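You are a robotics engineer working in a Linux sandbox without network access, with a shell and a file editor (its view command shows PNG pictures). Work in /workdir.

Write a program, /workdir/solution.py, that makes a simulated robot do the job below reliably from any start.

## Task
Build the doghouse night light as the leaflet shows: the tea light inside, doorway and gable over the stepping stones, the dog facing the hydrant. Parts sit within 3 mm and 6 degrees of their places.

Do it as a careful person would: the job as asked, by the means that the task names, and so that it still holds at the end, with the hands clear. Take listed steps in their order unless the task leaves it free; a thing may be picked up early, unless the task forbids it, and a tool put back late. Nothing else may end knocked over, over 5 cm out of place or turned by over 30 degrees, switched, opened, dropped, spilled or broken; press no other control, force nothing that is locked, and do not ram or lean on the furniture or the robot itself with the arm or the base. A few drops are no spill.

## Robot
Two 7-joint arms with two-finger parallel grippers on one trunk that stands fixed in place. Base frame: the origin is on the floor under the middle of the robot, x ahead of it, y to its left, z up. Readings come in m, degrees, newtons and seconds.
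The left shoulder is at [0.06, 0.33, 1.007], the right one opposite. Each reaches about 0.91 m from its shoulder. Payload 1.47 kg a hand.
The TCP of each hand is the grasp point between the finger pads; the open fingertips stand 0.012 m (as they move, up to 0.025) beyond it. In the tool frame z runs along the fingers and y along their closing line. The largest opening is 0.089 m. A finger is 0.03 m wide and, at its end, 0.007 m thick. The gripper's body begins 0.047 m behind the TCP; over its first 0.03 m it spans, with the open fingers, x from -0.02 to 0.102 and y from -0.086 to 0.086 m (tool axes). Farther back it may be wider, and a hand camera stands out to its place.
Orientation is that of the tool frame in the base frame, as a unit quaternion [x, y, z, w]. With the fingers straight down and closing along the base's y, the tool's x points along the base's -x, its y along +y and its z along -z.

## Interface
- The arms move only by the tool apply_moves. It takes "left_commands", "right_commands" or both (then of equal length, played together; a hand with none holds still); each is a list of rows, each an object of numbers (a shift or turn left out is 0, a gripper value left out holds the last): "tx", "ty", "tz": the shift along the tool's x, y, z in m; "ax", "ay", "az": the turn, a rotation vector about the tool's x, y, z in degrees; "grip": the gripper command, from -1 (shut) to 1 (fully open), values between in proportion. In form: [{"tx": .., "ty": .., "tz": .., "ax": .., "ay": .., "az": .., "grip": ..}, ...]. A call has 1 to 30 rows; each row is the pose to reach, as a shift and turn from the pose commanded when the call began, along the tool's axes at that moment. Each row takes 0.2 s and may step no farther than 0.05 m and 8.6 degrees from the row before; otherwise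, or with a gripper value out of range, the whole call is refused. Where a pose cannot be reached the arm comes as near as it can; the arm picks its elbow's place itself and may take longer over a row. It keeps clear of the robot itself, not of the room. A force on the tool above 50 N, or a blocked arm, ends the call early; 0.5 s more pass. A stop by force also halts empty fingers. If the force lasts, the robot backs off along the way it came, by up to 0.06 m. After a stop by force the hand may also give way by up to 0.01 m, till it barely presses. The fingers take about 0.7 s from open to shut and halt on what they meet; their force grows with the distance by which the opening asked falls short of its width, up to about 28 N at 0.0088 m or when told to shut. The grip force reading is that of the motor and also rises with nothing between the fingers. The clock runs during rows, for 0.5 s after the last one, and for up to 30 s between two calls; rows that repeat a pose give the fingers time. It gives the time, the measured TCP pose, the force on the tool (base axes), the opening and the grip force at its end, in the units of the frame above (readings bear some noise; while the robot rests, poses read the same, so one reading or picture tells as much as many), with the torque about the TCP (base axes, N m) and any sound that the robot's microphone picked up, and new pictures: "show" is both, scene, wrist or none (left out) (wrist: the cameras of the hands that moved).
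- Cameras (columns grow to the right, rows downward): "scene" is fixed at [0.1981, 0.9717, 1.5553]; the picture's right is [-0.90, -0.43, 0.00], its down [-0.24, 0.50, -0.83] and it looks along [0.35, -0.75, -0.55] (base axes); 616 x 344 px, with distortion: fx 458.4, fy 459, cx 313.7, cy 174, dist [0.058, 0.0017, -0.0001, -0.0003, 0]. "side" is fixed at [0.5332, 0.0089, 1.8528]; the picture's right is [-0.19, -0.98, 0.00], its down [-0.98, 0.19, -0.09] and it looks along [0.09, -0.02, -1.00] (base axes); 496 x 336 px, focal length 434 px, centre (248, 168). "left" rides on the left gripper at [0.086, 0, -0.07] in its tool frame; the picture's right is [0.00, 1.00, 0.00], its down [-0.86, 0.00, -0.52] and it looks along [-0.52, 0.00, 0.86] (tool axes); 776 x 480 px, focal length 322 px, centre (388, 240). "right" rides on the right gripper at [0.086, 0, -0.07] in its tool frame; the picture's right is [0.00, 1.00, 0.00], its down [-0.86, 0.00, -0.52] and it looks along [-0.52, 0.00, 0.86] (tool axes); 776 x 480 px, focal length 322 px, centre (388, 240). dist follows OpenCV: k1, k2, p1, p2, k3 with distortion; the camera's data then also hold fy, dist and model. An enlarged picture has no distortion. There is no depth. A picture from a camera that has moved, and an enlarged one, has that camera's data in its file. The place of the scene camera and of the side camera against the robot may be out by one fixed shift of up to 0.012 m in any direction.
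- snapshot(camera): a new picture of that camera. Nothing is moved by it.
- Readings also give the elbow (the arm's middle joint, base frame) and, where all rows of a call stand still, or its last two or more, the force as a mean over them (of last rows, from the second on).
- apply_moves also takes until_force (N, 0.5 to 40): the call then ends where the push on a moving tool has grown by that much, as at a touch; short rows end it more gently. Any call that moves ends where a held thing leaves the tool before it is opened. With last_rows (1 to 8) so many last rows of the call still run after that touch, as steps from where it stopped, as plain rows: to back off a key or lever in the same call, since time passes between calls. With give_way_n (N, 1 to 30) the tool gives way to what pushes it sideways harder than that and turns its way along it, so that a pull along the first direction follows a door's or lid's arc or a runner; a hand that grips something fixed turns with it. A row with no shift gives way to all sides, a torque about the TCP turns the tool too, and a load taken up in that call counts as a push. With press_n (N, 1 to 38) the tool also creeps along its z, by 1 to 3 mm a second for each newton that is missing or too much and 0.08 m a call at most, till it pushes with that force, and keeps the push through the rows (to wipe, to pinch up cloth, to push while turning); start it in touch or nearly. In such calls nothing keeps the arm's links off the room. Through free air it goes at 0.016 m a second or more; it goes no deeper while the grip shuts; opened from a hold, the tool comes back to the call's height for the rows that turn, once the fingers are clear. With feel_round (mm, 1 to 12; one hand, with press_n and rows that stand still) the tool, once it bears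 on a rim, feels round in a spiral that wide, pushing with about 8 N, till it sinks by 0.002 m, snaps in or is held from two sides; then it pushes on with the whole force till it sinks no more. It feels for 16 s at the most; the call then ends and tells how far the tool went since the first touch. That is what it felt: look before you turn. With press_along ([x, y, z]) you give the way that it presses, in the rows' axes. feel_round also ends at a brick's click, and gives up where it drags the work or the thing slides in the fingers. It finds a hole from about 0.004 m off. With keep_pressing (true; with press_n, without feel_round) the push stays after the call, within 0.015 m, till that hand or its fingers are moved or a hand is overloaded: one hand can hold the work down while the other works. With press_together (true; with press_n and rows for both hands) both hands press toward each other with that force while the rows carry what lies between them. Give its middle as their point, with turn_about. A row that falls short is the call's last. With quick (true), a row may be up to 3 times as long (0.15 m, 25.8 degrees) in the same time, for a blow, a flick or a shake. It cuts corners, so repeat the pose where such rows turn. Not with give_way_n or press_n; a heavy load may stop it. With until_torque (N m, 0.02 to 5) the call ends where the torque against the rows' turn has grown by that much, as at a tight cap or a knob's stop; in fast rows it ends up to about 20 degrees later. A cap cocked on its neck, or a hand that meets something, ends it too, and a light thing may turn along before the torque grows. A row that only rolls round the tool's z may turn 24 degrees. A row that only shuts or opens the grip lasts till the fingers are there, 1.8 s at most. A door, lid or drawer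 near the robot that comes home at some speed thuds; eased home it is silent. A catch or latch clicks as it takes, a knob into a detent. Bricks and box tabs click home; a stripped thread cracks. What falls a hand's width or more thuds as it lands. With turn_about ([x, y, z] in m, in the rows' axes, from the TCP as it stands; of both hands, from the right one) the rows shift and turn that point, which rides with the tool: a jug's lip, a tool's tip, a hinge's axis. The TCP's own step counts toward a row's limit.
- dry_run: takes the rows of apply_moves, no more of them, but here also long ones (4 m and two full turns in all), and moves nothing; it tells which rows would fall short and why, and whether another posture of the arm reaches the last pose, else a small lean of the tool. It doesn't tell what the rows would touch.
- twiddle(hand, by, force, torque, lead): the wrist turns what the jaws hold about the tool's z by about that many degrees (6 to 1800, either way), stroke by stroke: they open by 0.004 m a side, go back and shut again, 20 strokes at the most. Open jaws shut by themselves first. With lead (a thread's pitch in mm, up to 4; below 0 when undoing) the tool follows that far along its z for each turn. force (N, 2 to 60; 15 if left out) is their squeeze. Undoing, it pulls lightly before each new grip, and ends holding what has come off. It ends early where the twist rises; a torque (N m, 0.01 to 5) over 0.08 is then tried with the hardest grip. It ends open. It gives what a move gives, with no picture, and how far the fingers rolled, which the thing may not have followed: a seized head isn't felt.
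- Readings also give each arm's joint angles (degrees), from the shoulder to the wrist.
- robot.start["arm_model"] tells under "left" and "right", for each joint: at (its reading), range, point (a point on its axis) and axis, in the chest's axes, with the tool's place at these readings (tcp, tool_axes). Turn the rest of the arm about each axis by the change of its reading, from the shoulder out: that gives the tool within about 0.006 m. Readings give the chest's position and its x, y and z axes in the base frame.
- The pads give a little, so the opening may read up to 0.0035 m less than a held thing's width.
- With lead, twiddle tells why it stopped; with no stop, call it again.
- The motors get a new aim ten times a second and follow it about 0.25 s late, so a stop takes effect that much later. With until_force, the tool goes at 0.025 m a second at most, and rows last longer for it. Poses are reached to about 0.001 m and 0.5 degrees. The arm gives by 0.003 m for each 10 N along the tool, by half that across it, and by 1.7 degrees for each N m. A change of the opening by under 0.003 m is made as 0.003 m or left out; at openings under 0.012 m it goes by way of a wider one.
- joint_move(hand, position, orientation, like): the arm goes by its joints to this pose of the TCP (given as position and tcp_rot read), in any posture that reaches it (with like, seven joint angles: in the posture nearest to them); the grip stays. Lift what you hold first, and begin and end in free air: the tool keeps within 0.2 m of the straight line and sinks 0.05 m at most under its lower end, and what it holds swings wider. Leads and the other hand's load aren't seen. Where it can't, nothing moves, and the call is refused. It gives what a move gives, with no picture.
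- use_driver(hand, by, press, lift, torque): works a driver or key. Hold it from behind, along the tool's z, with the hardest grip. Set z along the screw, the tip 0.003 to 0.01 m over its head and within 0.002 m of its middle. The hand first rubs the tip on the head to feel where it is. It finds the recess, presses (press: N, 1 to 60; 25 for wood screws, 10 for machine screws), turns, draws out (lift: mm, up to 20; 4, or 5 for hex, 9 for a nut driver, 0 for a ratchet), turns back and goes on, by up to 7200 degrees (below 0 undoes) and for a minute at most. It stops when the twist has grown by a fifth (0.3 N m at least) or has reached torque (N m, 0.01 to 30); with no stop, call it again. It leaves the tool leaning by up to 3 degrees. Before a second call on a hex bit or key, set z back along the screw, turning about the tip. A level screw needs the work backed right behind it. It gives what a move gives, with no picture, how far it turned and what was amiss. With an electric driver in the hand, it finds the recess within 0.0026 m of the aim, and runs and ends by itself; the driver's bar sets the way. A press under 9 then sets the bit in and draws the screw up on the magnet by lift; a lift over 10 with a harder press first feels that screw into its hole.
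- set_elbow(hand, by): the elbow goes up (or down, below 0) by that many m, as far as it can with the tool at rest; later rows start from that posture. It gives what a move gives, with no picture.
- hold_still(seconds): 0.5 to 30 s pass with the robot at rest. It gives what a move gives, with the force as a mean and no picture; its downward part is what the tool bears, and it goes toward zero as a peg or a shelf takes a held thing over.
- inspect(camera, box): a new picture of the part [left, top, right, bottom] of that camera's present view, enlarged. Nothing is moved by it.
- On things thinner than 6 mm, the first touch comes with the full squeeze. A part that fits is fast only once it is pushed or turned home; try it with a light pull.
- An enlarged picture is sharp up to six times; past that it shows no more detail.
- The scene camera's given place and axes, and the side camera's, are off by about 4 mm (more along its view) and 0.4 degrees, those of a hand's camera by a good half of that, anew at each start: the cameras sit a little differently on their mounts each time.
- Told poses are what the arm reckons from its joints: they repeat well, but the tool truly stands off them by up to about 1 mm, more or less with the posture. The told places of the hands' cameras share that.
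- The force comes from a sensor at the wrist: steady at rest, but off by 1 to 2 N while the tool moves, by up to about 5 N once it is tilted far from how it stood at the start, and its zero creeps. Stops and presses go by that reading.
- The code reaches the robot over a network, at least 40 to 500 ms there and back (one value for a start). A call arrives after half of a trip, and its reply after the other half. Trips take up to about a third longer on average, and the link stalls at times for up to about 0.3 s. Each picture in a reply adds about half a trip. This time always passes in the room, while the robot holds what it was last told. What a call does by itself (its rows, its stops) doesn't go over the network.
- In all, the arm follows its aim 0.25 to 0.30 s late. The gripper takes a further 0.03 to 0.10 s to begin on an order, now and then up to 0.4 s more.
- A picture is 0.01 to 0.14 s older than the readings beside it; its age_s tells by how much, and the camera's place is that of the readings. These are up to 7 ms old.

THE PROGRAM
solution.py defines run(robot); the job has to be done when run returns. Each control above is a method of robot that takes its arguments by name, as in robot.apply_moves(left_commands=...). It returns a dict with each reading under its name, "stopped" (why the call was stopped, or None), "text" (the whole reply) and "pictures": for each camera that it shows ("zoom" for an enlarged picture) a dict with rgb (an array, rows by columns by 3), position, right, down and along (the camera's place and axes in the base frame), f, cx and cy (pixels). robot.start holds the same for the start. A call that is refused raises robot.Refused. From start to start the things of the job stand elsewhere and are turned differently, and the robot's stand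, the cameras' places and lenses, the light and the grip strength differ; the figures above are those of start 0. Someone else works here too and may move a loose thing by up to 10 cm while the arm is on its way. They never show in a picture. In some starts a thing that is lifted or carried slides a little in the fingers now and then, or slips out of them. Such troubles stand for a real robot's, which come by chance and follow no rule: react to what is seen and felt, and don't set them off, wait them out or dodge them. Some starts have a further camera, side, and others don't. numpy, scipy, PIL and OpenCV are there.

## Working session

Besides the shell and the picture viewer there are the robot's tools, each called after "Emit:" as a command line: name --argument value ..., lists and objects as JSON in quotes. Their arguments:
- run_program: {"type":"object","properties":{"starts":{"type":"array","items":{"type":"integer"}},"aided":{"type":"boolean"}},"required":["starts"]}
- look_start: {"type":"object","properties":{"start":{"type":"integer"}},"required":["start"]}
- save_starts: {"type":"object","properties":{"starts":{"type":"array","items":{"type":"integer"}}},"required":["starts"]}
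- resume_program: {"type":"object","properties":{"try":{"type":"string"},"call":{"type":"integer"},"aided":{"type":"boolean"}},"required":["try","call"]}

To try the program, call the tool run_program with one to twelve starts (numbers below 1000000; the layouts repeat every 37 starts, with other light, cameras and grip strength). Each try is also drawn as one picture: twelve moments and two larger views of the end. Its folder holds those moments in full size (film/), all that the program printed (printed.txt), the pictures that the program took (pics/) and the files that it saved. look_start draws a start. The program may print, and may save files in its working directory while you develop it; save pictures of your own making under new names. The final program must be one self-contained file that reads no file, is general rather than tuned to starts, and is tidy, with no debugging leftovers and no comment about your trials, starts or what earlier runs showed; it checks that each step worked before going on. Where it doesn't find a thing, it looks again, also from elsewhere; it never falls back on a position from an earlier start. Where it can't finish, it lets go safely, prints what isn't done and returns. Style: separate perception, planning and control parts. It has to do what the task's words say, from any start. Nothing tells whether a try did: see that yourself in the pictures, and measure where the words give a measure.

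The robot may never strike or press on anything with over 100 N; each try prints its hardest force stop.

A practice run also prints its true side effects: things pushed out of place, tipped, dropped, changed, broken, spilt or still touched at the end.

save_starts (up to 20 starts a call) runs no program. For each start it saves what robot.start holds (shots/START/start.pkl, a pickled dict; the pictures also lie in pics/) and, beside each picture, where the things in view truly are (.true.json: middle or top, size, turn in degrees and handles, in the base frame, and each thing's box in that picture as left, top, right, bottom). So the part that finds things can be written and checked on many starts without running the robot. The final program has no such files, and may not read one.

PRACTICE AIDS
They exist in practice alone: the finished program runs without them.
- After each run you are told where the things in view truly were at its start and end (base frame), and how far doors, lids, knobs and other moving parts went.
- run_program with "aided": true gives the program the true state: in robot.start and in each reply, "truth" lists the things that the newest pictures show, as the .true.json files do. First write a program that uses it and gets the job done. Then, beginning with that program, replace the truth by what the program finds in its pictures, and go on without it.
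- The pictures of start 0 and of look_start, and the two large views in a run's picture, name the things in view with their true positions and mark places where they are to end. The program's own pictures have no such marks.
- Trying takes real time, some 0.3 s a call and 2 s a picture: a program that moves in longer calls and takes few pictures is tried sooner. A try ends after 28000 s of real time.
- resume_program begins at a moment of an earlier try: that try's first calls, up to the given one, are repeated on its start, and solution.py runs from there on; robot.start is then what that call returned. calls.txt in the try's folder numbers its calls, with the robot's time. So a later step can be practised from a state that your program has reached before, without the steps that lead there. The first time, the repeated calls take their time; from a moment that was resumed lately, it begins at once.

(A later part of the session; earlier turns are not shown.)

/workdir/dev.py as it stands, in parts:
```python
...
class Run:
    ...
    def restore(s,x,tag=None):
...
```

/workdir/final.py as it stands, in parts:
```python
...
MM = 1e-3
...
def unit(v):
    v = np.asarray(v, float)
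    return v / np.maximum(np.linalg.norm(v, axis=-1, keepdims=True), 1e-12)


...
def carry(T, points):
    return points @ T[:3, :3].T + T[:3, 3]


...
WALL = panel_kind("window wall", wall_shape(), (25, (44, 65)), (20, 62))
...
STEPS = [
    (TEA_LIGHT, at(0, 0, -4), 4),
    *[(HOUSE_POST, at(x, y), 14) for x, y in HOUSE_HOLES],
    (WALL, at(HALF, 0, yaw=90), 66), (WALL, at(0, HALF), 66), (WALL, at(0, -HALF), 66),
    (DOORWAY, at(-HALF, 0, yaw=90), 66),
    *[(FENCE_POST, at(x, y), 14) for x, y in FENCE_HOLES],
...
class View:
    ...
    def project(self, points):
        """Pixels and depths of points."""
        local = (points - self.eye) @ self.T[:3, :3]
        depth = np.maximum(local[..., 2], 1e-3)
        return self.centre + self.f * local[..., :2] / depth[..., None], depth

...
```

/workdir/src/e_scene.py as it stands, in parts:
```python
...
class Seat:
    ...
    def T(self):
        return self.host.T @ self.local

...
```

```bash
cd /workdir && cat src/h_plan.py src/i_arm.py
```

```text
# ======================================================================
# Planning: grips, and the way of a part to its seat
# ======================================================================

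STAND_OFF = 45 * MM
HOVER = 10 * MM


@dataclass(eq=False)
class Grip:
    """The tool's pose in the frame of a part, the width between the jaws, and how poor the hold is."""
    tool: np.ndarray
    width: float
    flaw: float


class Approach:
    """One attitude of the hand at a site of a part; its grips differ in where the pads lie."""

    def __init__(self, kind, site, side, lean):
        self.kind, self.site = kind, site
        axis = side * site.axis
        self.attitude = turn(axis, lean) @ pose(rotation=np.column_stack([np.cross(axis, -Z), axis, -Z]))
        self.tool = moved(self.attitude, site.patch.mean(0) * MM) @ shift(z=-15 * MM)
        self.flaw = site.flaw + min((lean / 35) ** 2, 6)

    def grips(self):
        weights = np.array(list(itertools.product(np.linspace(1 / 24, 23 / 24, 12), repeat=3)))
        corners = self.site.patch * MM @ self.attitude[:3, :3]
        patch = corners[0] + weights @ (corners[[4, 2, 1]] - corners[0])
        width, grips = self.site.width * MM, []
        hand = hand_shape(width + 1.2 * MM)
        for bite, aside in itertools.product(np.array((21, 16, 12, 8, 5, 3.2)) * MM, np.array((0, 6, -6, 12, -12)) * MM):
            tip = patch[:, 2].min() + bite
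            bitten = patch[patch[:, 2] < tip]
            middle = np.mean([bitten[:, 0].mean(), patch[:, 0].mean()]) + aside
            held = bitten[np.abs(bitten[:, 0] - middle) < 14 * MM][:, ::2]
            if len(held) > 10 and tip < patch[:, 2].max() + 9 * MM:
                tool = self.attitude @ shift(middle, patch[:, 1].mean(), tip - fingertip(width))
                if not collides(Body(hand, tool), [Body(self.kind.shape, np.eye(4))], 0.0):
                    spread = np.sqrt(held.var(0).sum()) + 0.3 * MM
                    grips.append(Grip(tool, width, 12 * MM / spread + abs(held[:, 0].mean() - middle) / (8 * MM)))
        return sorted(grips, key=lambda grip: grip.flaw)


@functools.lru_cache(maxsize=None)
def approaches(kind):
    return [Approach(kind, site, side, lean) for site in kind.sites for side in (1, -1)
            for lean in range(-150, 151, 15)]


def finger_room(tool, width, depth, obstacles, tight=False):
    """The opening with which the hand can come to a part, and go off with or without it; or None."""
    shut, margin = hand_shape(width), 0.0 if tight else 1.3 * MM
    if any(collides(Body(shut, moved(tool, rise * Z)), obstacles, margin)
           for rise in np.arange(0, depth + HOVER, 12 * MM)):
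        return None
    for opening in width + np.array((14, 8)) * MM:
        if not any(collides(Body(hand_shape(opening), tool @ shift(z=-back)), obstacles, margin + 0.04 * back)
                   for back in np.linspace(0, STAND_OFF, 4)):
            return opening
    return None


def postures_at(arm, tool, depth, obstacles):
    """The arm's postures at a part, standing off from it and hovering with it; None if one is out of reach."""
    q, met = arm.chain.solve([tool])
    others, also = arm.chain.solve([tool @ shift(z=-STAND_OFF), moved(tool, (depth + HOVER + 0.01) * Z)], near=q[0])
    q = np.vstack([q, others])
    return q if met.all() and also.all() and links_clear(arm, q, obstacles).all() else None


@dataclass
class Transfer:
    """An arm takes a part with a grip and brings it to a seat, in one of the turns in which it fits."""
    arm: object
    part: Part
    grip: Grip
    seat: Seat
    symmetry: np.ndarray
    cost: float
    manner: tuple = None


class Planner:
    """Finds the next transfer that brings one part nearer to a seat."""

    def __init__(self, scene, arms, part, ignored=()):
        self.scene, self.arms, self.part = scene, arms, part
        self.obstacles = scene.obstacles(part, *ignored)
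        self.movable = scene.loose(part, *ignored)
        self.approaches = approaches(part.kind)
        self.reach = functools.lru_cache(maxsize=None)(self._reach)
        self.room = functools.lru_cache(maxsize=None)(self._room)

    def toward(self, goal):
        """Straight to the goal if one grip suits both ends; else by way of a rack, or of a place on the mat."""
        here = self.scene.seat_of(self.part)
        if self.is_pinned(here) or not self.is_free(goal):
            return None
        direct = self.transfer(here, goal)
        if direct and direct.cost < 22:
            return direct
        racks = [(rack, onward) for rack in self.free_racks() for onward in [self.transfer(rack, goal)] if onward]
        routes = [(first.cost + onward.cost + 4, first) for rack, onward in racks
                  for first in [self.transfer(here, rack)] if first]
        routes += [(direct.cost, direct)] if direct else []
        if not routes and self.can_take(here):
            routes = self.by_the_mat(here, [(goal, 0.0)] + [(rack, onward.cost + 4) for rack, onward in racks])
        return min(routes, key=lambda route: route[0], default=(0, None))[1]

    def aside(self):
        """A transfer that takes the part out of the way."""
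        here = self.scene.seat_of(self.part)
        if not self.can_take(here):
            return None
        places = itertools.chain(self.free_racks(), self.resting_places(self.part.T, apart=0.09))
        return next(filter(None, (self.transfer(here, place) for place in places)), None)

    def refuges(self, grip):
        """Yields transfers that put down a part that is already held with this grip."""
        for place in itertools.chain(self.free_racks(), self.resting_places(self.part.T)):
            for symmetry in self.part.kind.symmetries if place.depth else [np.eye(4)]:
                tool = place.T @ symmetry @ grip.tool
                if (postures_at(self.arms[0], tool, place.depth, self.obstacles) is not None
                        and finger_room(tool, grip.width, place.depth, self.obstacles)):
                    yield Transfer(self.arms[0], self.part, grip, place, symmetry, 0.0)
                    break

    def by_the_mat(self, here, ends):
        routes = []
        for place in self.resting_places(self.part.T):
            first = self.transfer(here, place)
            if first:
                routes += [(first.cost + onward.cost + rest, first) for end, rest in ends
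                           for onward in [self.transfer(place, end)] if onward]
            if len(routes) > 5:
                break
        return routes

    def free_racks(self):
        racks = [s for s in self.scene.racks if s.kind is self.part.kind and not s.engages(self.part.T)]
        return sorted(filter(self.is_free, racks), key=lambda seat: gap(seat.T, self.part.T)[0])

    def is_free(self, seat):
        return not any(collides(Body(self.part.shape, moved(seat.T, rise * Z)), self.movable, MM)
                       for rise in np.arange(0, seat.depth + HOVER, 0.01))

    def is_pinned(self, here):
        """Whether another part lies on this one."""
        return any(collides(Body(self.part.shape, moved(here.T, rise * Z)), self.movable, -MM)
                   for rise in np.arange(0.006, 0.03, 0.006))

    def can_take(self, here):
        return any(self.room(here, 0, grip) for arm in self.arms
                   for a in np.flatnonzero(np.isfinite(self.reach(arm, here, 0)[0]))
                   for grip in self.approaches[a].grips)

    def resting_places(self, T, apart=0.0):
        """Yields seats on free spots of the mat or table, with the part on the side that is nearest to down."""
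        shape, tray = self.part.shape, self.scene.tray
        sides = [X, -X, Y, -Y] + [Z] * self.part.kind.stands
        up = T[:3, :3] @ max(sides, key=lambda side: T[2, :3] @ side + (side is Z))
        attitude = align(up, Z)[:3, :3] @ T[:3, :3]
        spots = np.vstack([self.scene.grid((-135, 105), (-445, 375), [MAT_TOP], 15),
                           self.scene.grid((165, 210), (-445, 375), [TABLE_TOP], 15)])
        room = np.min([o.distance(spots + 0.012 * Z) for o in self.obstacles if o not in (tray, self.scene.table)], 0)
        room = np.minimum(room, tray.shape.piece_distances(carry(inverse(tray.T), spots + 0.012 * Z))[:, 2:].min(1))
        distance = np.linalg.norm(spots - T[:3, 3], axis=1)
        reach = np.min([np.linalg.norm((spots - arm.chain.shoulder)[:, :2], axis=1) for arm in self.arms], 0)
        merit = np.minimum(room - shape.radius, 0.03) - 0.03 * distance - 0.15 * np.abs(reach - 0.54)
        merit[(room < shape.radius) | (distance < apart)] = -np.inf
        for _ in range(6):
            if not np.isfinite(merit.max()):
                return
            spot = spots[merit.argmax()]
            merit[np.linalg.norm(spots - spot, axis=1) < 0.07] = -np.inf
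            for yaw in (0, 90, -90, 45, -45, 135, -135, 180):
                place = posed(shape, (turn(Z, yaw)[:3, :3] @ attitude)[None], spot)[0]
                place[2, 3] = spot[2] - (shape.corners @ place[2, :3]).min()
                yield Seat(self.part.kind, tray, inverse(tray.T) @ place, 0.0)

    def transfer(self, source, target):
        """The cheapest transfer from one seat to another, or None."""
        options, symmetries = [], self.part.kind.symmetries if target.depth else [np.eye(4)]
        for arm in self.arms:
            taking, taking_q = self.reach(arm, source, 0)
            for k in range(len(symmetries) if np.isfinite(taking).any() else 0):
                leaving, leaving_q = self.reach(arm, target, k)
                cost = taking + leaving + 0.3 * (travel_cost(arm.q, taking_q) + travel_cost(taking_q, leaving_q))
                options += [(cost[a] + self.approaches[a].flaw + 3 * self.part.failures[arm, a], arm, a, k)
                            for a in np.flatnonzero(np.isfinite(cost))]
        best = None
        for cost, arm, a, k in sorted(options, key=lambda option: option[0]):
            if best and cost + 1 > best.cost:
                break
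            for grip in self.approaches[a].grips:
                if best and cost + grip.flaw > best.cost:
                    break
                if self.room(source, 0, grip) and self.room(target, k, grip):
                    ends = [(source.T, source.depth), (target.T @ symmetries[k], target.depth)]
                    if all(postures_at(arm, T @ grip.tool, depth, self.obstacles) is not None for T, depth in ends):
                        best = Transfer(arm, self.part, grip, target, symmetries[k], cost + grip.flaw, (arm, a))
                    break
        return best

    def _reach(self, arm, seat, k):
        """For each approach to the part in a seat: its cost to the arm (infinite if out of reach) and its posture."""
        tools = seat.T @ self.part.kind.symmetries[k] @ np.array([a.tool for a in self.approaches])
        cost, q = np.full(len(tools), np.inf), np.zeros((len(tools), 7))
        steep = np.flatnonzero((tools[:, 2, 2] < -0.3) & (np.abs(tools[:, 2, 1]) < 0.75))
        if len(steep):
            q[steep], met = arm.chain.solve(tools[steep])
            cost[steep[met]] = (strain(q) + 3 * (1 + tools[:, 2, 2]) + 4 * np.abs(tools[:, 2, 1]))[steep[met]]
        return cost, q

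    def _room(self, seat, k, grip):
        tool = seat.T @ self.part.kind.symmetries[k] @ grip.tool
        return finger_room(tool, grip.width, seat.depth, self.obstacles)


def next_transfer(scene, arms, parts, seat):
    """The next transfer that serves to get one of these parts into a seat; it may be one that clears the way."""
    options = list(filter(None, (Planner(scene, arms, part).toward(seat) for part in parts)))
    if options:
        return min(options, key=lambda transfer: transfer.cost + 100 * (transfer.seat is not seat))
    for part in parts:
        def hindrance(other):
            return min(other.distance(np.array([part.middle, seat.T[:3, 3]])))

        neighbours = sorted((p for p in scene.loose(part) if hindrance(p) < 0.1), key=hindrance)
        for ignored in [[p] for p in neighbours] + [neighbours] * (len(neighbours) > 1):
            if Planner(scene, arms, part, ignored).toward(seat):
                transfer = next(filter(None, (Planner(scene, arms, p).aside() for p in ignored)), None)
                if transfer:
                    return transfer
    return None


# ======================================================================
# Control: one arm with its gripper and its camera
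# ======================================================================

PICTURE_SIZE = np.array([776, 480])
ROW_KEYS = ("tx", "ty", "tz", "ax", "ay", "az")


class Trouble(Exception):
    """A step did not work out; the job may still go on in another way."""


class Arm:
    """told is the tool's pose as the joints tell it; T is that pose set right by the last picture."""

    def __init__(self, robot, side):
        self.robot, self.side = robot, side
        chest = pose(robot.start["chest position"], np.array(robot.start["chest axes"]).T)
        self.chain = Chain(robot.start["arm_model"][side], chest)
        self.focal = robot.start["pictures"][side]["f"]
        outward = np.sign(self.chain.shoulder[1])
        self.home = moved(turn(Z, 20 * outward) @ shift(0.39, 0, 0.03), self.chain.shoulder) @ turn(X, 180) @ turn(Y, 15)
        self.home_q = self.chain.solve([self.home])[0][0]
        self.mount, self.cast, self.offset = np.zeros(6), 0.0, np.eye(4)
        self.load = self.grasp = self.width = None
        self.note(robot.start)

    @property
    def T(self):
        return self.offset @ self.told

    @property
    def camera(self):
        return nudge(self.T @ CAMERA_IN_TOOL, self.mount)

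    def note(self, reply):
        if f"{self.side}_position" in reply:
            self.told = pose(reply[f"{self.side}_position"],
                             Rotation.from_quat(reply[f"{self.side}_tcp_rot"]).as_matrix())
            self.q = np.radians(reply[f"{self.side}_joint angles"])
            self.opening = reply[f"{self.side}_grip_width"]
        if self.load:
            self.load.T = self.T @ self.grasp
        return reply

    def trust(self, view):
        """Takes over the error that a fit has found in the pose of this arm's camera."""
        self.offset = view.T @ inverse(view.told)

    def command(self, rows, **options):
        """Plays rows; tells why they were stopped, if they were."""
        return self.note(self.robot.apply_moves(**{f"{self.side}_commands": rows}, **options))["stopped"]

    def follow(self, poses, **options):
        """Moves the tool through poses, one to a row, in as few calls as the limits allow."""
        poses, reached = list(poses), self.T
        while poses:
            rows, last, start = [], np.zeros(6), reached
            while poses and len(rows) < 30:
                twist = twist_between(start, poses[0])
                if rows and np.linalg.norm(twist[3:] - last[3:]) > np.radians(8.5):
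                    break
                rows.append(dict(zip(ROW_KEYS, map(float, np.r_[twist[:3], np.degrees(twist[3:])]))))
                last, reached = twist, poses.pop(0)
            stopped = self.command(rows, **options)
            if stopped:
                return stopped
            if gap(self.T, reached)[0] > 0.015:
                return "the arm fell short"
        return None

    def line(self, goal, step=4 * MM, **options):
        """Moves the tool straight to a pose, at most `step` metres a row, and lets it come to rest."""
        twist = twist_between(self.T, goal)
        distance, angle = gap(self.T, goal)
        n = int(max(distance / step, angle / 2)) + 1
        return self.follow([nudge(self.T, twist * (k + 1) / n) for k in range(n)] + [goal], **options)

    def sweep(self, postures, goal):
        """Moves the tool along a planned path, starting and ending gently."""
        self.offset = np.eye(4)
        tools = np.concatenate([[self.T], self.chain.forward(postures[:-1])[0], [goal]])
        steps = np.array([twist_between(a, b) for a, b in zip(tools, tools[1:])])
        rows = np.maximum(np.linalg.norm(steps[:, :3], axis=1) / 0.04,
                          np.linalg.norm(steps[:, 3:], axis=1) / np.radians(7.5)) + 1e-6
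        passed = np.r_[0, np.cumsum(rows)]
        count = np.arange(int(passed[-1]) + 6)
        speeds = np.minimum(1, 0.15 * np.minimum(count + 1, count[::-1] + 0.7) ** 1.2)
        poses = []
        for progress in np.cumsum(speeds) / speeds.sum() * passed[-1]:
            i = min(np.searchsorted(passed, progress, "right") - 1, len(steps) - 1)
            poses.append(nudge(tools[i], steps[i] * (progress - passed[i]) / rows[i]))
        return self.follow(poses + [goal, goal])

    def unfold(self):
        """Goes home by its joints, which puts the elbow up; tells whether it could."""
        self.offset = np.eye(4)
        try:
            self.note(self.robot.joint_move(
                hand=self.side, position=self.home[:3, 3].tolist(), like=np.degrees(self.home_q).tolist(),
                orientation=Rotation.from_matrix(self.home[:3, :3]).as_quat().tolist()))
        except self.robot.Refused:
            return False
        return True

    def open_to(self, opening):
        self.command([{"grip": float(np.clip(2 * opening / 0.0888 - 1, -1, 1))}])

    def holds(self, width):
        """Whether the shut jaws stand as they do on a thing of this width."""
        return max(width - 4.5 * MM, 0.5 * width) < self.opening < width + 3 * MM

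    def close_up(self, points, screens=()):
        """An enlarged view that holds these points."""
        local = carry(inverse(self.camera), np.asarray(points))
        pixels = PICTURE_SIZE / 2 + self.focal * local[:, :2] / np.maximum(local[:, 2:], 0.02)
        pixels = np.clip(pixels, 0, PICTURE_SIZE)
        half = PICTURE_SIZE / 2 * np.clip(np.max((np.ptp(pixels, axis=0) + 8) / PICTURE_SIZE), 1 / 6, 1)
        middle = np.clip((pixels.min(0) + pixels.max(0)) / 2, half, PICTURE_SIZE - half)
        box = [int(v) for v in np.r_[middle - half, middle + half]]
        picture = self.note(self.robot.inspect(camera=self.side, box=box))["pictures"]["zoom"]
        axes = np.column_stack([picture[key] for key in ("right", "down", "along")])
        told = pose(picture["position"], Rotation.from_matrix(axes).as_matrix())
        fingers = Body(hand_shape(self.opening, as_screen=True), self.told)
        return View(picture, nudge(told, self.mount), self.side, [fingers, *screens], self.cast)


# ======================================================================
# Control: the two arms in the room
# ======================================================================

class Crew:
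    """Moves the arms through free air, clear of the things on the table and of each other."""

    def __init__(self, robot):
        self.arms = [Arm(robot, "left"), Arm(robot, "right")]
        self.scene = None
        table = Shape([(box((330, 1300), 900, (700, 850)), "table"), (box((780, 1300), 500, (700, 1020)), "white")],
                      spacing=50.0)
        self.unseen = [Body(table, np.eye(4))]

    @property
    def obstacles(self):
        return self.scene.obstacles() if self.scene else self.unseen

    def other(self, arm):
        return self.arms[arm is self.arms[0]]

    def unfold(self):
        for arm in sorted(self.arms, key=lambda arm: abs(arm.T[1, 3])):
            if not arm.unfold():
                self.park(arm)

    def travel(self, arm, goal, q, may_ask=True):
        """Brings a tool to a pose; the other arm is asked to go home if it is in the way. Tells whether a way was found."""
        other = self.other(arm)
        path = plan_path(arm, goal, q, self.obstacles, other)
        if path is None and may_ask and not other.load and self.park(other):
            path = plan_path(arm, goal, q, self.obstacles, other)
        stopped = path is not None and arm.sweep(path, goal)
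        if stopped:
            arm.line(moved(arm.T, 0.03 * Z), until_force=10)
            raise Trouble(f"the {arm.side} arm was stopped on its way: {stopped}")
        return path is not None

    def park(self, arm):
        return gap(arm.T, arm.home)[0] > 0.02 and self.travel(arm, arm.home, arm.home_q, may_ask=False)

    def bring(self, arm, goal, q, postures):
        """Brings a tool to a pose, with room made for the postures that follow."""
        other = self.other(arm)
        if not arms_clear(arm, postures, other, other.q[None], 0.035).all():
            self.park(other)
        if not (arms_clear(arm, postures, other, other.q[None], 0.01).all() and self.travel(arm, goal, q)):
            raise Trouble(f"the {arm.side} arm finds no way")

    def spread(self, arm, opening):
        """Sets the opening of an empty hand, after backing off till there is room for that."""
        if abs(arm.opening - opening) > 2 * MM:
            for back in (0.0, 0.02, 0.04, 0.06):
                if not collides(Body(hand_shape(opening), arm.T @ shift(z=-back)), self.obstacles, 3 * MM):
                    break
            if back:
                arm.line(arm.T @ shift(z=-back), step=0.01)
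            arm.open_to(opening)

    def aim(self, outlook, arms, busy=None, through=()):
        """Brings the camera of one of the arms to a good place and gives that arm, or None.

        busy: postures that the other arm is about to take; it then stays where it is.
        """
        occluders = [body for body in self.obstacles if body not in through]
        if busy is not None:
            worker = self.other(arms[0])
            occluders.append(Body(hand_shape(worker.opening), worker.T))
        options, tries = outlook.viewpoints(arms, occluders), 0
        for arm, tool, q in options[:600]:
            if busy is not None and not arms_clear(arm, q[None], worker, np.vstack([busy, worker.q]), 0.035)[0]:
                continue
            if q is arm.q:
                return arm
            if links_clear(arm, q[None], self.obstacles)[0] and hand_clear(arm, tool, self.obstacles, 0.02, SAFE_HEIGHT):
                if self.travel(arm, tool, q, may_ask=busy is None):
                    return arm
                tries += 1
                if tries > 8:
                    break
        return None

    def pictures(self, points, distance, elevations, arms=None, window=None, through=(), earlier=()):
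        """Views of points, one from each of several sets of elevations, each from a new side."""
        views = []
        for steepness in elevations:
            outlook = Outlook(points, distance, steepness, [*earlier, *(view.eye for view in views)])
            arm = self.aim(outlook, arms or self.arms, through=through)
            if arm:
                views.append(arm.close_up(points if window is None else window))
        return views
```

```bash
cd /workdir && cat src/j_build.py src/z_dev.py
```

```text
# ======================================================================
# Control: looking for the parts
# ======================================================================

STEEP, ANY, OBLIQUE = (74, 86), (50, 62, 74, 86), (30, 42, 54)

# Stretches of the table (mm on the tray), the arm that looks at each, and from how many sides.
SURVEY = [(((-200, 220), (100, 490)), 0, 3), (((-200, 160), (-160, 140)), 0, 2),
          (((-200, 220), (-380, -40)), 1, 4), (((-200, 220), (-560, -260)), 1, 3)]
TABLE = (-205, 265), (-580, 520)
SEARCH_HEIGHTS = (-20, -5, 12)
SEARCH_ORDER = [ROOF, TEA_LIGHT, TREE, HYDRANT, DOG, BONE, DOORWAY, WALL, FENCE, HOUSE_POST, FENCE_POST]


def around(centre, across, up=0.0):
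    """The corners of a box round a point."""
    return centre + box(across, across, up)


class Scout:
    """Moves the cameras about until the places of all parts are known."""

    def __init__(self, crew):
        self.crew = crew
        self.last_eyes = collections.defaultdict(list)

    @property
    def scene(self):
        return self.crew.scene

    def begin(self):
        self.crew.scene = Scene(self.find_plate())
        views = self.survey()
        for arm, (twist, cast) in zip(self.crew.arms, map(self.scene.calibrate(views).get, ("left", "right"))):
            arm.mount, arm.cast = twist, cast
        self.scene.search_all(views, self.scene.grid(*TABLE, SEARCH_HEIGHTS, 5), self.missing())
        self.scene.clutter = find_clutter(self.scene.evidence(views), self.scene.tray)

    def find_plate(self):
        for y in (0.0, 0.15, -0.15):
            points = np.array([(x, y + dy, PLATE_HEIGHT) for x in np.linspace(0.46, 0.74, 5)
                               for dy in np.linspace(-0.23, 0.25, 5)])
            for arm in self.crew.arms:
                plates = map(fit_plate, self.crew.pictures(points, 0.45, [(60, 75)], [arm]))
                plate = next(filter(None, plates), None)
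                if plate:
                    return plate
        raise Trouble("the base plate is not in sight")

    def fresh_pictures(self, topic, *wishes, **options):
        """Views from other sides than the last time that this topic was looked at."""
        views = self.crew.pictures(*wishes, earlier=self.last_eyes[topic], **options)
        self.last_eyes[topic] = [view.eye for view in views[1:]]
        return views

    def survey(self):
        views = []
        for stretch, index, count in SURVEY:
            points = self.scene.grid(*stretch, [RACK_TOP], 60)
            views += self.fresh_pictures(stretch, points, 0.4, [STEEP] + [ANY] * (count - 1), [self.crew.arms[index]])
        return views

    def missing(self):
        return sorted((p for p in self.scene.parts if p.T is None), key=lambda p: SEARCH_ORDER.index(p.kind))

    def update(self, kind):
        """Looks for parts that have gone missing, or that are needed now, and studies those only glimpsed."""
        def wanted():
            needed = not any(part.kind is kind for part in self.scene.loose())
            return [part for part in self.missing() if not part.sought or (needed and part.kind is kind)]

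        for _ in range(2):
            for part in wanted():
                if part.T is None and part.last_seen is not None:
                    self.search_near(part)
            if wanted():
                self.search_table()
            for part in self.missing():
                part.sought = True
            for part in self.scene.loose():
                if not part.studied:
                    self.study(part)
            if all(part.sought for part in self.missing()):
                return

    def search_near(self, part):
        x, y, _ = carry(inverse(self.scene.tray.T), carry(part.last_seen, part.shape.middle)) / MM
        stretch = [np.clip((c - 135, c + 135), *limits) for c, limits in zip((x, y), TABLE)]
        views = self.fresh_pictures(part, self.scene.grid(*stretch, [RACK_TOP], 45), 0.3, [STEEP, ANY, ANY])
        self.scene.anchor(views)
        self.scene.search_all(views, self.scene.grid(*stretch, SEARCH_HEIGHTS, 4), self.missing())

    def search_table(self):
        views = self.survey()
        self.scene.anchor(views)
        self.scene.review(views, self.scene.loose())
        self.scene.search_all(views, self.scene.grid(*TABLE, (*SEARCH_HEIGHTS, 40, 80), 5), self.missing())

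    def study(self, part):
        points = carry(part.T, part.shape.skin_point[::1 + len(part.shape.skin_point) // 40])
        points = np.vstack([points, part.middle + 0.03 * Z])
        window = around(part.middle, part.shape.radius + 0.025, part.shape.radius)
        views = self.fresh_pictures(part, points, 0.22, [(62, 74, 86), OBLIQUE], window=window, through=[part])
        self.scene.study(views, part)


# ======================================================================
# Control: building
# ======================================================================

TOUCH = 5.0
SIDESTEPS = np.array([(0, 0), (0, 0), (0.3, 0.6), (-0.3, -0.6), (-1, 1), (1, -1)]) * MM


class Builder:
    def __init__(self, robot):
        self.crew = Crew(robot)
        self.scout = Scout(self.crew)

    @property
    def scene(self):
        return self.crew.scene

    def open_seats(self):
        return [seat for seat in self.scene.seats if seat not in self.scene.built]

    def build(self):
        self.crew.unfold()
        self.scout.begin()
        setbacks = 0
        while self.open_seats() and setbacks < 8:
            seat = self.open_seats()[0]
            try:
                self.work_on(seat)
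            except Trouble as trouble:
                print(f"{seat.kind.name}: {trouble}")
                self.recover()
            setbacks = 0 if seat in self.scene.built else setbacks + 1

    def work_on(self, seat):
        """Makes one transfer toward filling a seat."""
        self.scout.update(seat.kind)
        parts = [part for part in self.scene.loose() if part.kind is seat.kind]
        for part in parts:
            if seat.holds(part.T):
                self.scene.built[seat] = part
                return
        transfer = next_transfer(self.scene, self.crew.arms, parts, seat)
        if transfer is None:
            for part in parts:
                part.studied = False
            raise Trouble("no way to get one to its place" if parts else "none is in sight")
        try:
            self.take(transfer)
            self.put(transfer)
        except Trouble:
            transfer.part.failures[transfer.manner] += transfer.part.T is not None
            raise

    def take(self, transfer):
        arm, part, grip, scene = transfer.arm, transfer.part, transfer.grip, self.scene
        depth, obstacles = scene.seat_of(part).depth, scene.obstacles(part)
        opening = finger_room(part.T @ grip.tool, grip.width, depth, obstacles)
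        postures = postures_at(arm, part.T @ grip.tool, depth, obstacles)
        self.crew.spread(arm, opening)
        self.crew.bring(arm, part.T @ grip.tool @ shift(z=-STAND_OFF), postures[1], postures)

        view = arm.close_up(around(part.middle, part.shape.radius + 0.03, 0.02))
        scene.anchor([view])
        arm.trust(view)
        if scene.review([view], [p for p in scene.loose() if p.distance(part.middle[None])[0] < 0.06]):
            raise Trouble("something is not where it was")

        tool = part.T @ grip.tool
        stopped = arm.line(tool @ shift(z=-0.8 * STAND_OFF), until_force=6) or arm.line(tool, until_force=6)
        if not stopped:
            arm.open_to(0.0)
        if stopped or not arm.holds(grip.width):
            arm.open_to(opening)
            arm.line(arm.T @ shift(z=-STAND_OFF), step=0.01)
            part.studied = False
            raise Trouble(stopped or "the jaws did not close on it")
        scene.held, arm.load, arm.grasp, arm.width = part, part, inverse(grip.tool), grip.width
        stopped = arm.line(moved(arm.T, (depth + 2 * HOVER) * Z), until_force=15)
        if stopped or not arm.holds(grip.width):
            raise Trouble(stopped or "it slipped out of the jaws")

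    def put(self, transfer):
        arm, seat, scene = transfer.arm, transfer.seat, self.scene

        def tool(height, sidestep=(0, 0)):
            target = scene.true_pose(seat) @ shift(*sidestep)
            return moved(target, height * Z) @ transfer.symmetry @ inverse(arm.grasp)

        postures = postures_at(arm, tool(0), seat.depth, scene.obstacles())
        if postures is None:
            raise Trouble("the place is out of reach with this hold")
        self.crew.bring(arm, tool(seat.depth + 2 * HOVER), postures[2], postures)
        eyes = []
        for attempt, sidestep in enumerate(SIDESTEPS):
            observer = self.post_observer(arm, seat, postures, eyes)
            for _ in range(3):
                self.sight(arm, observer, seat)
                opening = finger_room(tool(0), arm.width, seat.depth, scene.obstacles(), tight=True)
                if opening is None:
                    raise Trouble("no room for the fingers with this hold")
                level = moved(tool(0), (arm.T[2, 3] - tool(0)[2, 3]) * Z)
                distance, angle = gap(arm.T, level)
                if distance < 2.5 * MM and angle < 2.5:
                    break
                self.guarded(arm, tool(seat.depth + 1.5 * HOVER))
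            self.guarded(arm, tool(seat.depth + 4 * MM, sidestep))
            height = self.lower(arm, seat.depth, lambda height: tool(height, sidestep), TOUCH + attempt)
            if height < (2 if seat.depth else 4) * MM:
                return self.release(arm, observer, seat, opening)
            self.guarded(arm, moved(arm.T, (seat.depth + 1.5 * HOVER - height) * Z), 20)
        raise Trouble("it does not go in")

    def lower(self, arm, depth, tool_at, force):
        """Lowers the held part till it bears; once it is in, it is pushed more firmly. Gives its height over the seat."""
        heights = np.r_[depth + np.arange(3, -4, -1) * MM, np.arange(depth - 5 * MM, -3.5 * MM, -2 * MM)]
        for push in (force, force + 6):
            arm.follow([tool_at(height) for height in heights], until_force=push)
            if not arm.holds(arm.width):
                raise Trouble("it slipped out of the jaws")
            height = arm.T[2, 3] - tool_at(0)[2, 3]
            if not 2 * MM < height < depth - 2.5 * MM:
                break
            heights = np.arange(height, -4 * MM, -1.5 * MM)
        return height

    def guarded(self, arm, goal, force=8):
        stopped = arm.line(goal, until_force=force)
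        if stopped:
            raise Trouble(stopped)

    def post_observer(self, arm, seat, postures, eyes):
        """Has the other arm watch the held part and its seat, if it can."""
        part, mouth = arm.load, seat.T[:3, 3] + seat.depth * Z
        low = part.shape.skin_point[np.argsort(part.shape.skin_point @ part.T[2, :3])]
        low = carry(part.T, low[:int(0.6 * len(low)):1 + len(low) // 40])
        points = np.vstack([low, around(mouth + 2 * MM * Z, 0.4 * part.shape.radius)[::2]])
        observer = self.crew.aim(Outlook(points, 0.24, (25, 35, 45, 55), [arm.camera[:3, 3], *eyes]),
                                 [self.crew.other(arm)], postures)
        if observer:
            eyes.append(observer.camera[:3, 3])
        return observer

    def watch(self, arm, observer, part, seat):
        """Views of a part at a seat by the arm's own camera and by the observer's."""
        window = np.vstack([carry(part.T, part.shape.corners), around(seat.T[:3, 3], 0.05)])
        views = [arm.close_up(window)]
        if observer:
            hand = [Body(hand_shape(arm.opening, as_screen), arm.T) for as_screen in (True, False)]
            views.append(observer.close_up(window, hand))
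        return views

    def sight(self, arm, observer, seat):
        """Measures how the part sits in the hand, and how the hand stands to the seat."""
        if not arm.holds(arm.width):
            raise Trouble("it slipped out of the jaws")
        views = self.watch(arm, observer, arm.load, seat)
        cameras = self.scene.anchor(views)
        arm.trust(views[0])
        arm.load.T = arm.T @ arm.grasp
        if not self.scene.locate_held(views, cameras, arm.T, seat):
            raise Trouble("it does not show in the hand")
        arm.trust(views[0])
        arm.grasp = inverse(arm.T) @ arm.load.T

    def release(self, arm, observer, seat, opening):
        part = self.let_go(arm, opening)
        if seat.depth:
            if self.scene.check_seated(self.watch(arm, observer, part, seat), part, seat):
                if seat in self.scene.seats:
                    self.scene.built[seat] = part
            else:
                raise Trouble("it does not sit right")

    def let_go(self, arm, opening):
        part = arm.load
        self.scene.held = arm.load = None
        part.studied = False
        arm.open_to(max(opening, 13 * MM))
        arm.line(arm.T @ shift(z=-STAND_OFF), step=5 * MM, until_force=10)
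        return part

    def recover(self):
        """Gets the hands empty and off whatever they have met."""
        for arm in self.crew.arms:
            if arm.load and not arm.holds(arm.width):
                self.scene.forget(arm.load)
                self.scene.held = arm.load = None
            if arm.load:
                self.set_down(arm)

    def set_down(self, arm):
        """Puts what an arm holds into a rack or on the mat."""
        grip = Grip(inverse(arm.grasp), arm.width, 0.0)
        for transfer in itertools.islice(Planner(self.scene, [arm], arm.load).refuges(grip), 3):
            try:
                return self.put(transfer)
            except Trouble:
                if not arm.load or not arm.holds(arm.width):
                    return self.recover()
        arm.line(moved(arm.T, (PLATE_HEIGHT - 0.035 - arm.load.bottom) * Z), step=3 * MM, until_force=3)
        self.let_go(arm, arm.width + 10 * MM)

    def finish(self):
        for arm in self.crew.arms * 2:
            self.crew.park(arm)


def run(robot):
    builder = Builder(robot)
    try:
        builder.build()
        builder.finish()
    except Trouble as trouble:
        print(f"Stopped: {trouble}")
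    undone = [seat.kind.name for seat in builder.open_seats()] if builder.scene else ["everything"]
    print("Not in place: " + ", ".join(undone) if undone else "The doghouse is built.")


# ---------------------------------------------------------------- dev hooks
import pickle, time, traceback
np.set_printoptions(precision=2, suppress=True, linewidth=200)
DEV = dict(calls=[], log=[], t=0.0, npic=0, out='', replay=False, drawn=0)
def log(*a):
    line = f"[{len(DEV['calls'])} {DEV['t']:.0f}s] " + ' '.join(str(x) for x in a); DEV['log'].append(line)
    if DEV['replay']: print(line, flush=True)
class Recorder:
    def __init__(self, robot):
        self._r = robot; self.start = robot.start; self.Refused = robot.Refused
    def __getattr__(self, name):
        def call(**kw):
            try: r = getattr(self._r, name)(**kw)
            except self.Refused as e:
                DEV['calls'].append((name, kw, dict(refused=str(e)))); log('REFUSED', name, e); raise
            rec = {k: v for k, v in r.items() if k not in ('pictures', 'text', 'truth')}
            rec['pictures'] = {k: dict(p, rgb=None) for k, p in (r.get('pictures') or {}).items()}; DEV['npic'] += len(rec['pictures'])
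            if r.get('truth'): DEV.setdefault('truth', []).append((len(DEV['calls']), r['truth']))
            DEV['calls'].append((name, kw, rec)); DEV['t'] = r.get('time_s', DEV['t']); DEV['last'] = r
            return r
        return call
def wrap(cls, name, after=None, before=None):
    f = getattr(cls, name)
    def g(self, *a, **k):
        pre = before(self, *a, **k) if before else None
        t = time.process_time(); r = f(self, *a, **k)
        if after: after(self, r, pre, time.process_time() - t, *a, **k)
        return r
    setattr(cls, name, g)
def tw(v): return f"({' '.join(f'{x*1e3:.2f}' for x in v[:3])} | {' '.join(f'{x:.2f}' for x in np.degrees(v[3:]))})"
def kit(sc, p): return np.round(carry(inverse(sc.tray.T), p) * 1e3).astype(int).tolist()
def keep(tag, sc, views, bodies): pass
def _cu(self, v, pre, dt, *a, **k):
    v.info = dict(n=DEV['npic'] - 1, call=len(DEV['calls']), f=v.f, cx=v.centre[0] + .5, cy=v.centre[1] + .5, side=self.side, tool=self.told, opening=self.opening, q=self.q, mount=self.mount)
wrap(Arm, 'close_up', _cu)
def snapper(name):
    def before(sc, views, *a):
        def enc(x):
            if isinstance(x, Part): return ('part', sc.parts.index(x))
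            if isinstance(x, Seat): return ('seat', (sc.seats + sc.racks).index(x)) if x in sc.seats + sc.racks else ('place', sc.parts.index(sc.held), x.local)
            if isinstance(x, list): return ('list', [enc(y) for y in x])
            if isinstance(x, np.ndarray) and x.size > 100: return ('points', x.min(0), x.max(0))
            return ('raw', x if isinstance(x, np.ndarray) else None)
        def scr(b):
            k = next((k for k in SHAPES if SHAPES[k] is b.shape), None); return (k, b.T)
        DEV.setdefault('snaps', []).append(dict(tag=name, call=len(DEV['calls']), args=[enc(x) for x in a], plate=sc.plate.T, tray=sc.tray.T, leaflet=sc.leaflet.T if len(sc.leaflet.shape.colours) == 2 else None,
            parts=[(p.T, p.studied, p.last_seen) for p in sc.parts], held=sc.held and sc.parts.index(sc.held), built={sc.seats.index(s): sc.parts.index(p) for s, p in sc.built.items()},
            views=[dict(v.info, T=v.T, told=v.told, cast=v.cast, screens=[scr(b) for b in v.screens]) for v in views]))
    wrap(Scene, name, None, before)
SHAPES = {}
_hs = _hand_shape
def _hand_shape(*k): SHAPES[k] = _hs(*k); return SHAPES[k]
def _cmd(self, r, pre, dt, rows, **o):
    f = np.array(DEV['last'].get(self.side + '_ft_force', (0, 0, 0)))
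    if r or np.linalg.norm(f) > 3 or 'grip' in rows[0]: log('   cmd', self.side, len(rows), o, 'grip' in rows[0] and f'open {self.opening*1e3:.1f} gf {DEV["last"].get(self.side+"_grip_force")}', 'F', f, r and r[:150])
wrap(Arm, 'command', _cmd)
def _sweep(self, r, pre, dt, postures, goal):
    d, a = gap(self.T, goal); dq = np.degrees(np.abs(self.q - postures[-1])).max()
    if d > 1.5 * MM or a > 0.7 or dq > 25: log(f'   sweep {self.side} off {d*1e3:.1f}mm {a:.1f}deg dq {dq:.0f}', np.degrees(self.q).round())
wrap(Arm, 'sweep', _sweep)
wrap(Crew, 'park', lambda self, r, pre, dt, arm: r and log('   park', arm.side))
wrap(Crew, 'aim', lambda self, r, pre, dt, o, *a, **k: (r is None or dt > 4) and log(f'   aim {r and r.side} {dt:.1f}s'))
wrap(Scene, 'calibrate', lambda self, r, pre, dt, views: log('calibrate', {h: (tw(v[0]), v[1]) for h, v in r.items()}, 'plate', self.plate.T[:3, 3] * 1e3, 'tray', tw(twist_between(self.plate.T, self.tray.T)), 'leaflet', self.leaflet.shape.radius.round(3), 'missing', [p.kind.name for p in self.parts if p.T is None and p.kind in RACKED]))
def _search(self, r, pre, dt, views, points, parts):
    log(f'search {dt:.0f}s', [(p.kind.name, p.T is not None and (kit(self, p.middle), round(angle_between(p.T[:3, 2], Z)), round(self.credit(views, p), 2))) for p in parts]); keep('search', self, views, [p for p in parts if p.T is not None])
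wrap(Scene, 'search_all', _search)
def _study(self, r, pre, dt, views, part, *a):
    log('study', part.kind.name, len(views), 'LOST' if part.T is None else f'{kit(self, part.middle)} tilt {angle_between(part.T[:3,2],Z):.0f} moved {np.linalg.norm(part.middle-carry(pre,part.shape.middle))*1e3:.1f} {Seat(part.kind,Body(None,pre),np.eye(4),0).misfit(part.T)[1]:.0f}deg credit {self.credit(views, part):.2f}')
    keep('study', self, views, [Body(part.shape, pre if part.T is None else part.T)])
wrap(Scene, 'study', _study, lambda self, views, part: part.T)
def _review(self, r, pre, dt, views, parts, *a):
    if len(parts) < 6 or r: log('  review', [(p.kind.name, 'GONE' if p.T is None else tw(twist_between(T, p.T)) + f' {credit(self.evidence(views,p),p,self.obstacles(p),3):.2f}') for p, T in zip(parts, pre) if len(parts) < 6 or p.T is None], 'cam', tw(twist_between(views[0].told, views[0].T)))
    keep('review', self, views[:3], [Body(p.shape, T if p.T is None else p.T) for p, T in zip(parts, pre)])
wrap(Scene, 'review', _review, lambda self, views, parts, *a: [p.T for p in parts])
def _held(self, r, pre, dt, views, cameras, tool, seat):
    log('  held', r, 'd', tw(twist_between(pre, self.held.T)), f'credit {self.credit(views, self.held):.2f}', 'cams', [tw(twist_between(v.told, v.T)) for v in views], f'{dt:.1f}s')
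    keep('held', self, views, [self.held, *self.anchors()])
wrap(Scene, 'locate_held', _held, lambda self, *a: self.held.T)
def off_seat(seat, T): return min((twist_between(seat.T @ S, T) for S in seat.kind.symmetries), key=lambda t: np.linalg.norm(t[3:]))
def _seated(self, r, pre, dt, views, part, seat):
    log('  seated', r, 'arm said', tw(off_seat(seat, pre)), 'seen', tw(off_seat(seat, part.T)), f'credit {self.credit(views, part):.2f}'); keep('seated', self, views, [part, *self.anchors()])
wrap(Scene, 'check_seated', _seated, lambda self, views, part, seat: part.T)
def _take(self, t):
    log(f"TAKE {t.part.kind.name} {t.arm.side} at {kit(self.scene, t.part.middle)} w{t.grip.width*1e3:.0f} lean {angle_between((t.part.T@t.grip.tool)[:3,2],-Z):.0f}/{angle_between((t.seat.T@t.symmetry@t.grip.tool)[:3,2],-Z):.0f} cost {t.cost:.1f} ->", 'seat' if t.seat in self.scene.seats else 'rack' if t.seat.depth else 'mat', kit(self.scene, t.seat.T[:3, 3]))
wrap(Builder, 'take', None, _take)
wrap(Builder, 'recover', None, lambda self: log('RECOVER'))
for _n in ('calibrate', 'search_all', 'study', 'review', 'locate_held', 'check_seated'): snapper(_n)
_init = Trouble.__init__
def _trouble(self, *a): _init(self, *a); log('TROUBLE', *a)
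Trouble.__init__ = _trouble
_run = run
def run(robot):
    try: _run(Recorder(robot))
    except Exception: log(traceback.format_exc()); print(traceback.format_exc()[-600:])
    if not DEV['replay']:
        open('log.txt', 'w').write('\n'.join(DEV['log']) + '\n')
        start = dict(robot.start, pictures={k: dict(p, rgb=None) for k, p in robot.start['pictures'].items()})
        pickle.dump(dict(start=start, calls=DEV['calls'], truth=DEV.get('truth'), snaps=DEV.get('snaps')), open('rec.pkl', 'wb'))
        print(f"robot time {DEV['t']:.0f}s, {len(DEV['calls'])} calls")
```

```bash
cd /workdir && cat dev.py tmp/t4.py && ls runs && cp -r src src_bak2
```

```text
exec(open('/workdir/tools.py').read())
import time,json,glob,os
for _f in ('e_find','e_scene','f_robot','g_motion','h_plan','i_arm'): exec(open(f'/workdir/src/{_f}.py').read())
def survey_views(n):
    d=load(f'/workdir/data/s{n}.pkl'); vs=[]
    for v in d['views']:
        pic=dict(v,rgb=cv2.imdecode(v['rgb'],1))
        w=View(pic,v['T'],v['side'],[Body(hand_shape(v['opening'],True),v['tool'])]); w.rec=v; vs.append(w)
    return vs,d['K']
def truth(n):
    out=[]
    for f in glob.glob(f'/workdir/shots/{n%37}/pics/*.true.json'):
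        j=json.load(open(f)); j=j if isinstance(j,list) else j['things']
        for t in j:
            if not any(t['name']==o['name'] and np.allclose(t['centre'],o['centre']) for o in out): out.append(t)
    return out
S=dict(plate=plate_shape(),tray=tray_shape(),post=post_shape(66,'bark'),wall=wall_shape(),door=doorway_shape(),fence=fence_shape(),bone=bone_shape())
def calibrated(n):
    vs,K=survey_views(n); c=load(f'/workdir/data/c{n}.pkl')
    for v,T in zip(vs,c['cams']): v.T=v.told=T
    return vs,Body(S['plate'],c['plate']),Body(S['tray'],c['tray']),[Body(S[k],T) for k,T in c['parts']]
S.update(fpost=post_shape(36,'wood'),roof=roof_shape(),dog=dog_shape(),tea=tea_light_shape(),hydrant=hydrant_shape(),tree=tree_shape(),leaflet=leaflet_shape())
STARTS=sorted(int(os.path.basename(f)[1:-4]) for f in glob.glob('/workdir/data/s*.pkl'))

from types import SimpleNamespace as NS
def fake_arms(n=0):
    r=NS(start=load(f'/workdir/shots/{n%37}/start.pkl')); arms=[Arm(r,'left'),Arm(r,'right')]
    for a in arms: a.q=a.home_q; a.T=a.home
    return arms
KN=dict(roof=ROOF,tea=TEA_LIGHT,tree=TREE,hydrant=HYDRANT,dog=DOG,fpost=FENCE_POST)
def offline_scene(n):
    c=load(f'/workdir/data/c{n}.pkl'); sc=Scene(Body(S['plate'],c['plate'])); sc._fill_racks(); sc.leaflet=Body(S['leaflet'],load(f'/workdir/data/l{n}.pkl'))
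    for k,T in load(f'/workdir/data/p{n}.pkl'): next(p for p in sc.parts if p.kind is KN[k] and p.T is None).put(T)
    return sc
exec(open('/workdir/src/j_build.py').read())
def tw(v): return f"({' '.join(f'{x*1e3:.2f}' for x in v[:3])} | {' '.join(f'{x:.2f}' for x in np.degrees(v[3:]))})"
def off_seat(seat, T): return min((twist_between(seat.T @ S_, T) for S_ in seat.kind.symmetries), key=lambda t: np.linalg.norm(t[3:]))
class Run:
    def __init__(s,name):
        s.dir=sorted(glob.glob(f'/workdir/runs/{name}*'))[-1] if not os.path.isdir(f'/workdir/runs/{name}') else f'/workdir/runs/{name}'
        s.rec=load(s.dir+('/rec2.pkl' if os.path.exists(s.dir+'/rec2.pkl') else '/rec.pkl')); s.snaps=s.rec['snaps']
        s.files=sorted(glob.glob(s.dir+'/pics/*zoom.png'),key=lambda f:int(f.split('/')[-1].split('_')[0]))
    def find(s,call,tag=None): return next(x for x in s.snaps if x['call']==call and tag in(None,x['tag']))
    def view(s,v):
        w=View(dict(v,rgb=cv2.imread(s.files[v['n']])[:,:,::-1].copy()),v['told'],v['side'],[Body(_hand_shape(*k),T) for k,T in v['screens'] if k],v['cast']); w.T=v['T']; w.info=v; return w
    def restore(s,x,tag=None):
        if not isinstance(x,dict): x=s.find(x,tag)
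        sc=Scene(Body(S['plate'],x['plate'])); sc.tray.T=sc.table.T=x['tray']
        if x['leaflet'] is not None: sc.leaflet=Body(S['leaflet'],x['leaflet'])
        for p,(T,st,ls) in zip(sc.parts,x['parts']): p.T,p.studied,p.last_seen=T,st,ls
        sc.held=None if x['held'] is None else sc.parts[x['held']]; sc.built={sc.seats[a]:sc.parts[b] for a,b in x['built'].items()}
        def dec(a):
            return {'part':lambda:sc.parts[a[1]],'seat':lambda:(sc.seats+sc.racks)[a[1]],'place':lambda:Seat(sc.parts[a[1]].kind,sc.tray,a[2],0.0),'list':lambda:[dec(b) for b in a[1]],'points':lambda:a[1:],'raw':lambda:a[1]}[a[0]]()
        return sc,[s.view(v) for v in x['views']],[dec(a) for a in x['args']]
def crop(v,b,bodies,others,size=300,k=1.25):
    s=size/2/(b.shape.radius*k*v.f/v.project(b.middle)[1]); s=min(s,4); p=(v.project(b.middle)[0]*s).astype(int); h=size//2
    im=np.pad(draw(v,bodies,others,s=s),((h,h),(h,h),(0,0))); p=np.clip(p,0,np.array(im.shape[1::-1])-size); return im[p[1]:p[1]+size,p[0]:p[0]+size]
exec(open('/workdir/dev.py').read())
import sys
for n in [int(a) for a in sys.argv[1:]]:
    sc=offline_scene(n); arms=fake_arms(n); txt=f'{n}: '; t0=time.time()
    for seat in sc.seats:
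        for k in range(5):
            t=time.time(); tr=next_transfer(sc,arms,[p for p in sc.loose() if p.kind is seat.kind],seat); t=time.time()-t
            if tr is None: txt+=f' ***{seat.kind.name} NONE {t:.0f}s***'; p=next(p for p in sc.loose() if p.kind is seat.kind); p.T=seat.T; sc.built[seat]=p; break
            a=angle_between((tr.part.T@tr.grip.tool)[:3,2],-Z); tr.part.put(tr.seat.T@tr.symmetry); b=angle_between((tr.seat.T@tr.symmetry@tr.grip.tool)[:3,2],-Z)
            txt+=f" {tr.part.kind.name.split()[0][:4]}{'' if tr.seat is seat else '>RACK' if tr.seat.depth else '>MAT'}:{tr.arm.side[0]}{tr.cost:.0f}"+(f'/{a:.0f}' if a>3 or b>3 else '')+(f'/{b:.0f}' if abs(a-b)>3 else '')+(f'({t:.0f}s)' if t>2 else '')
            if tr.seat is seat: sc.built[seat]=tr.part; break
    print(txt,f'{time.time()-t0:.0f}s',flush=True)
002_start1
004_start0
005_start0
006_start0
007_start0
008_start0
009_start5
010_start0
010_start1
011_start0
011_start5
012_start1
012_start15
012_start16
012_start19
012_start2
012_start25
012_start28
012_start30
012_start31
012_start9
013_start1
014_start0
014_start1
014_start15
014_start2
014_start25
014_start3
014_start4
014_start6
```

View /workdir/start0/pics/000_scene.png

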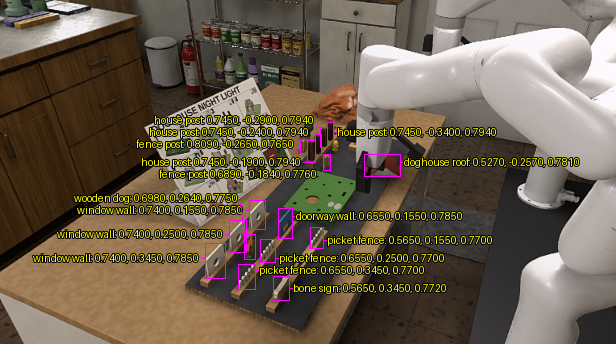

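```bash
cd /workdir && cat > tmp/w1.py <<'E'
exec(open('/workdir/dev.py').read())
ims=[]
for name in ('014_start0','014_start2','014_start6'):
    R=Run(name)
    for x in R.snaps:
        if x['tag']=='locate_held' and STEPS[x['held']][0] is WALL:
            sc,vs,a=R.restore(x); 
            if len(vs)>1:
                v=vs[1]; p=sc.held; face=abs(unit(v.eye-p.middle)@p.T[:3,1])
                # rectify
                g=np.stack(np.meshgrid(np.linspace(-40,40,480),[0],np.linspace(72,-8,480),indexing='ij'),-1)[:,0].transpose(1,0,2)*MM
                g[...,1]=2.5*MM*np.sign((v.eye-p.middle)@p.T[:3,1])
                px=v.project(carry(p.T,g.reshape(-1,3)))[0].reshape(480,480,2)
                ims.append((face,cv2.remap(v.rgb,px[...,0].astype('f'),px[...,1].astype('f'),cv2.INTER_CUBIC)))
ims.sort(key=lambda t:-t[0]); print([round(i[0],2) for i in ims])
cv2.imwrite('tmp/o.png',np.vstack([np.hstack([i[1] for i in ims[:3]]),np.hstack([i[1] for i in ims[3:6]])])[:,:,::-1])
E
python3 tmp/w1.py
```

```text
[np.float64(0.92), np.float64(0.86), np.float64(0.81), np.float64(0.81), np.float64(0.81), np.float64(0.8), np.float64(0.8), np.float64(0.46), np.float64(0.14), np.float64(0.13)]
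```

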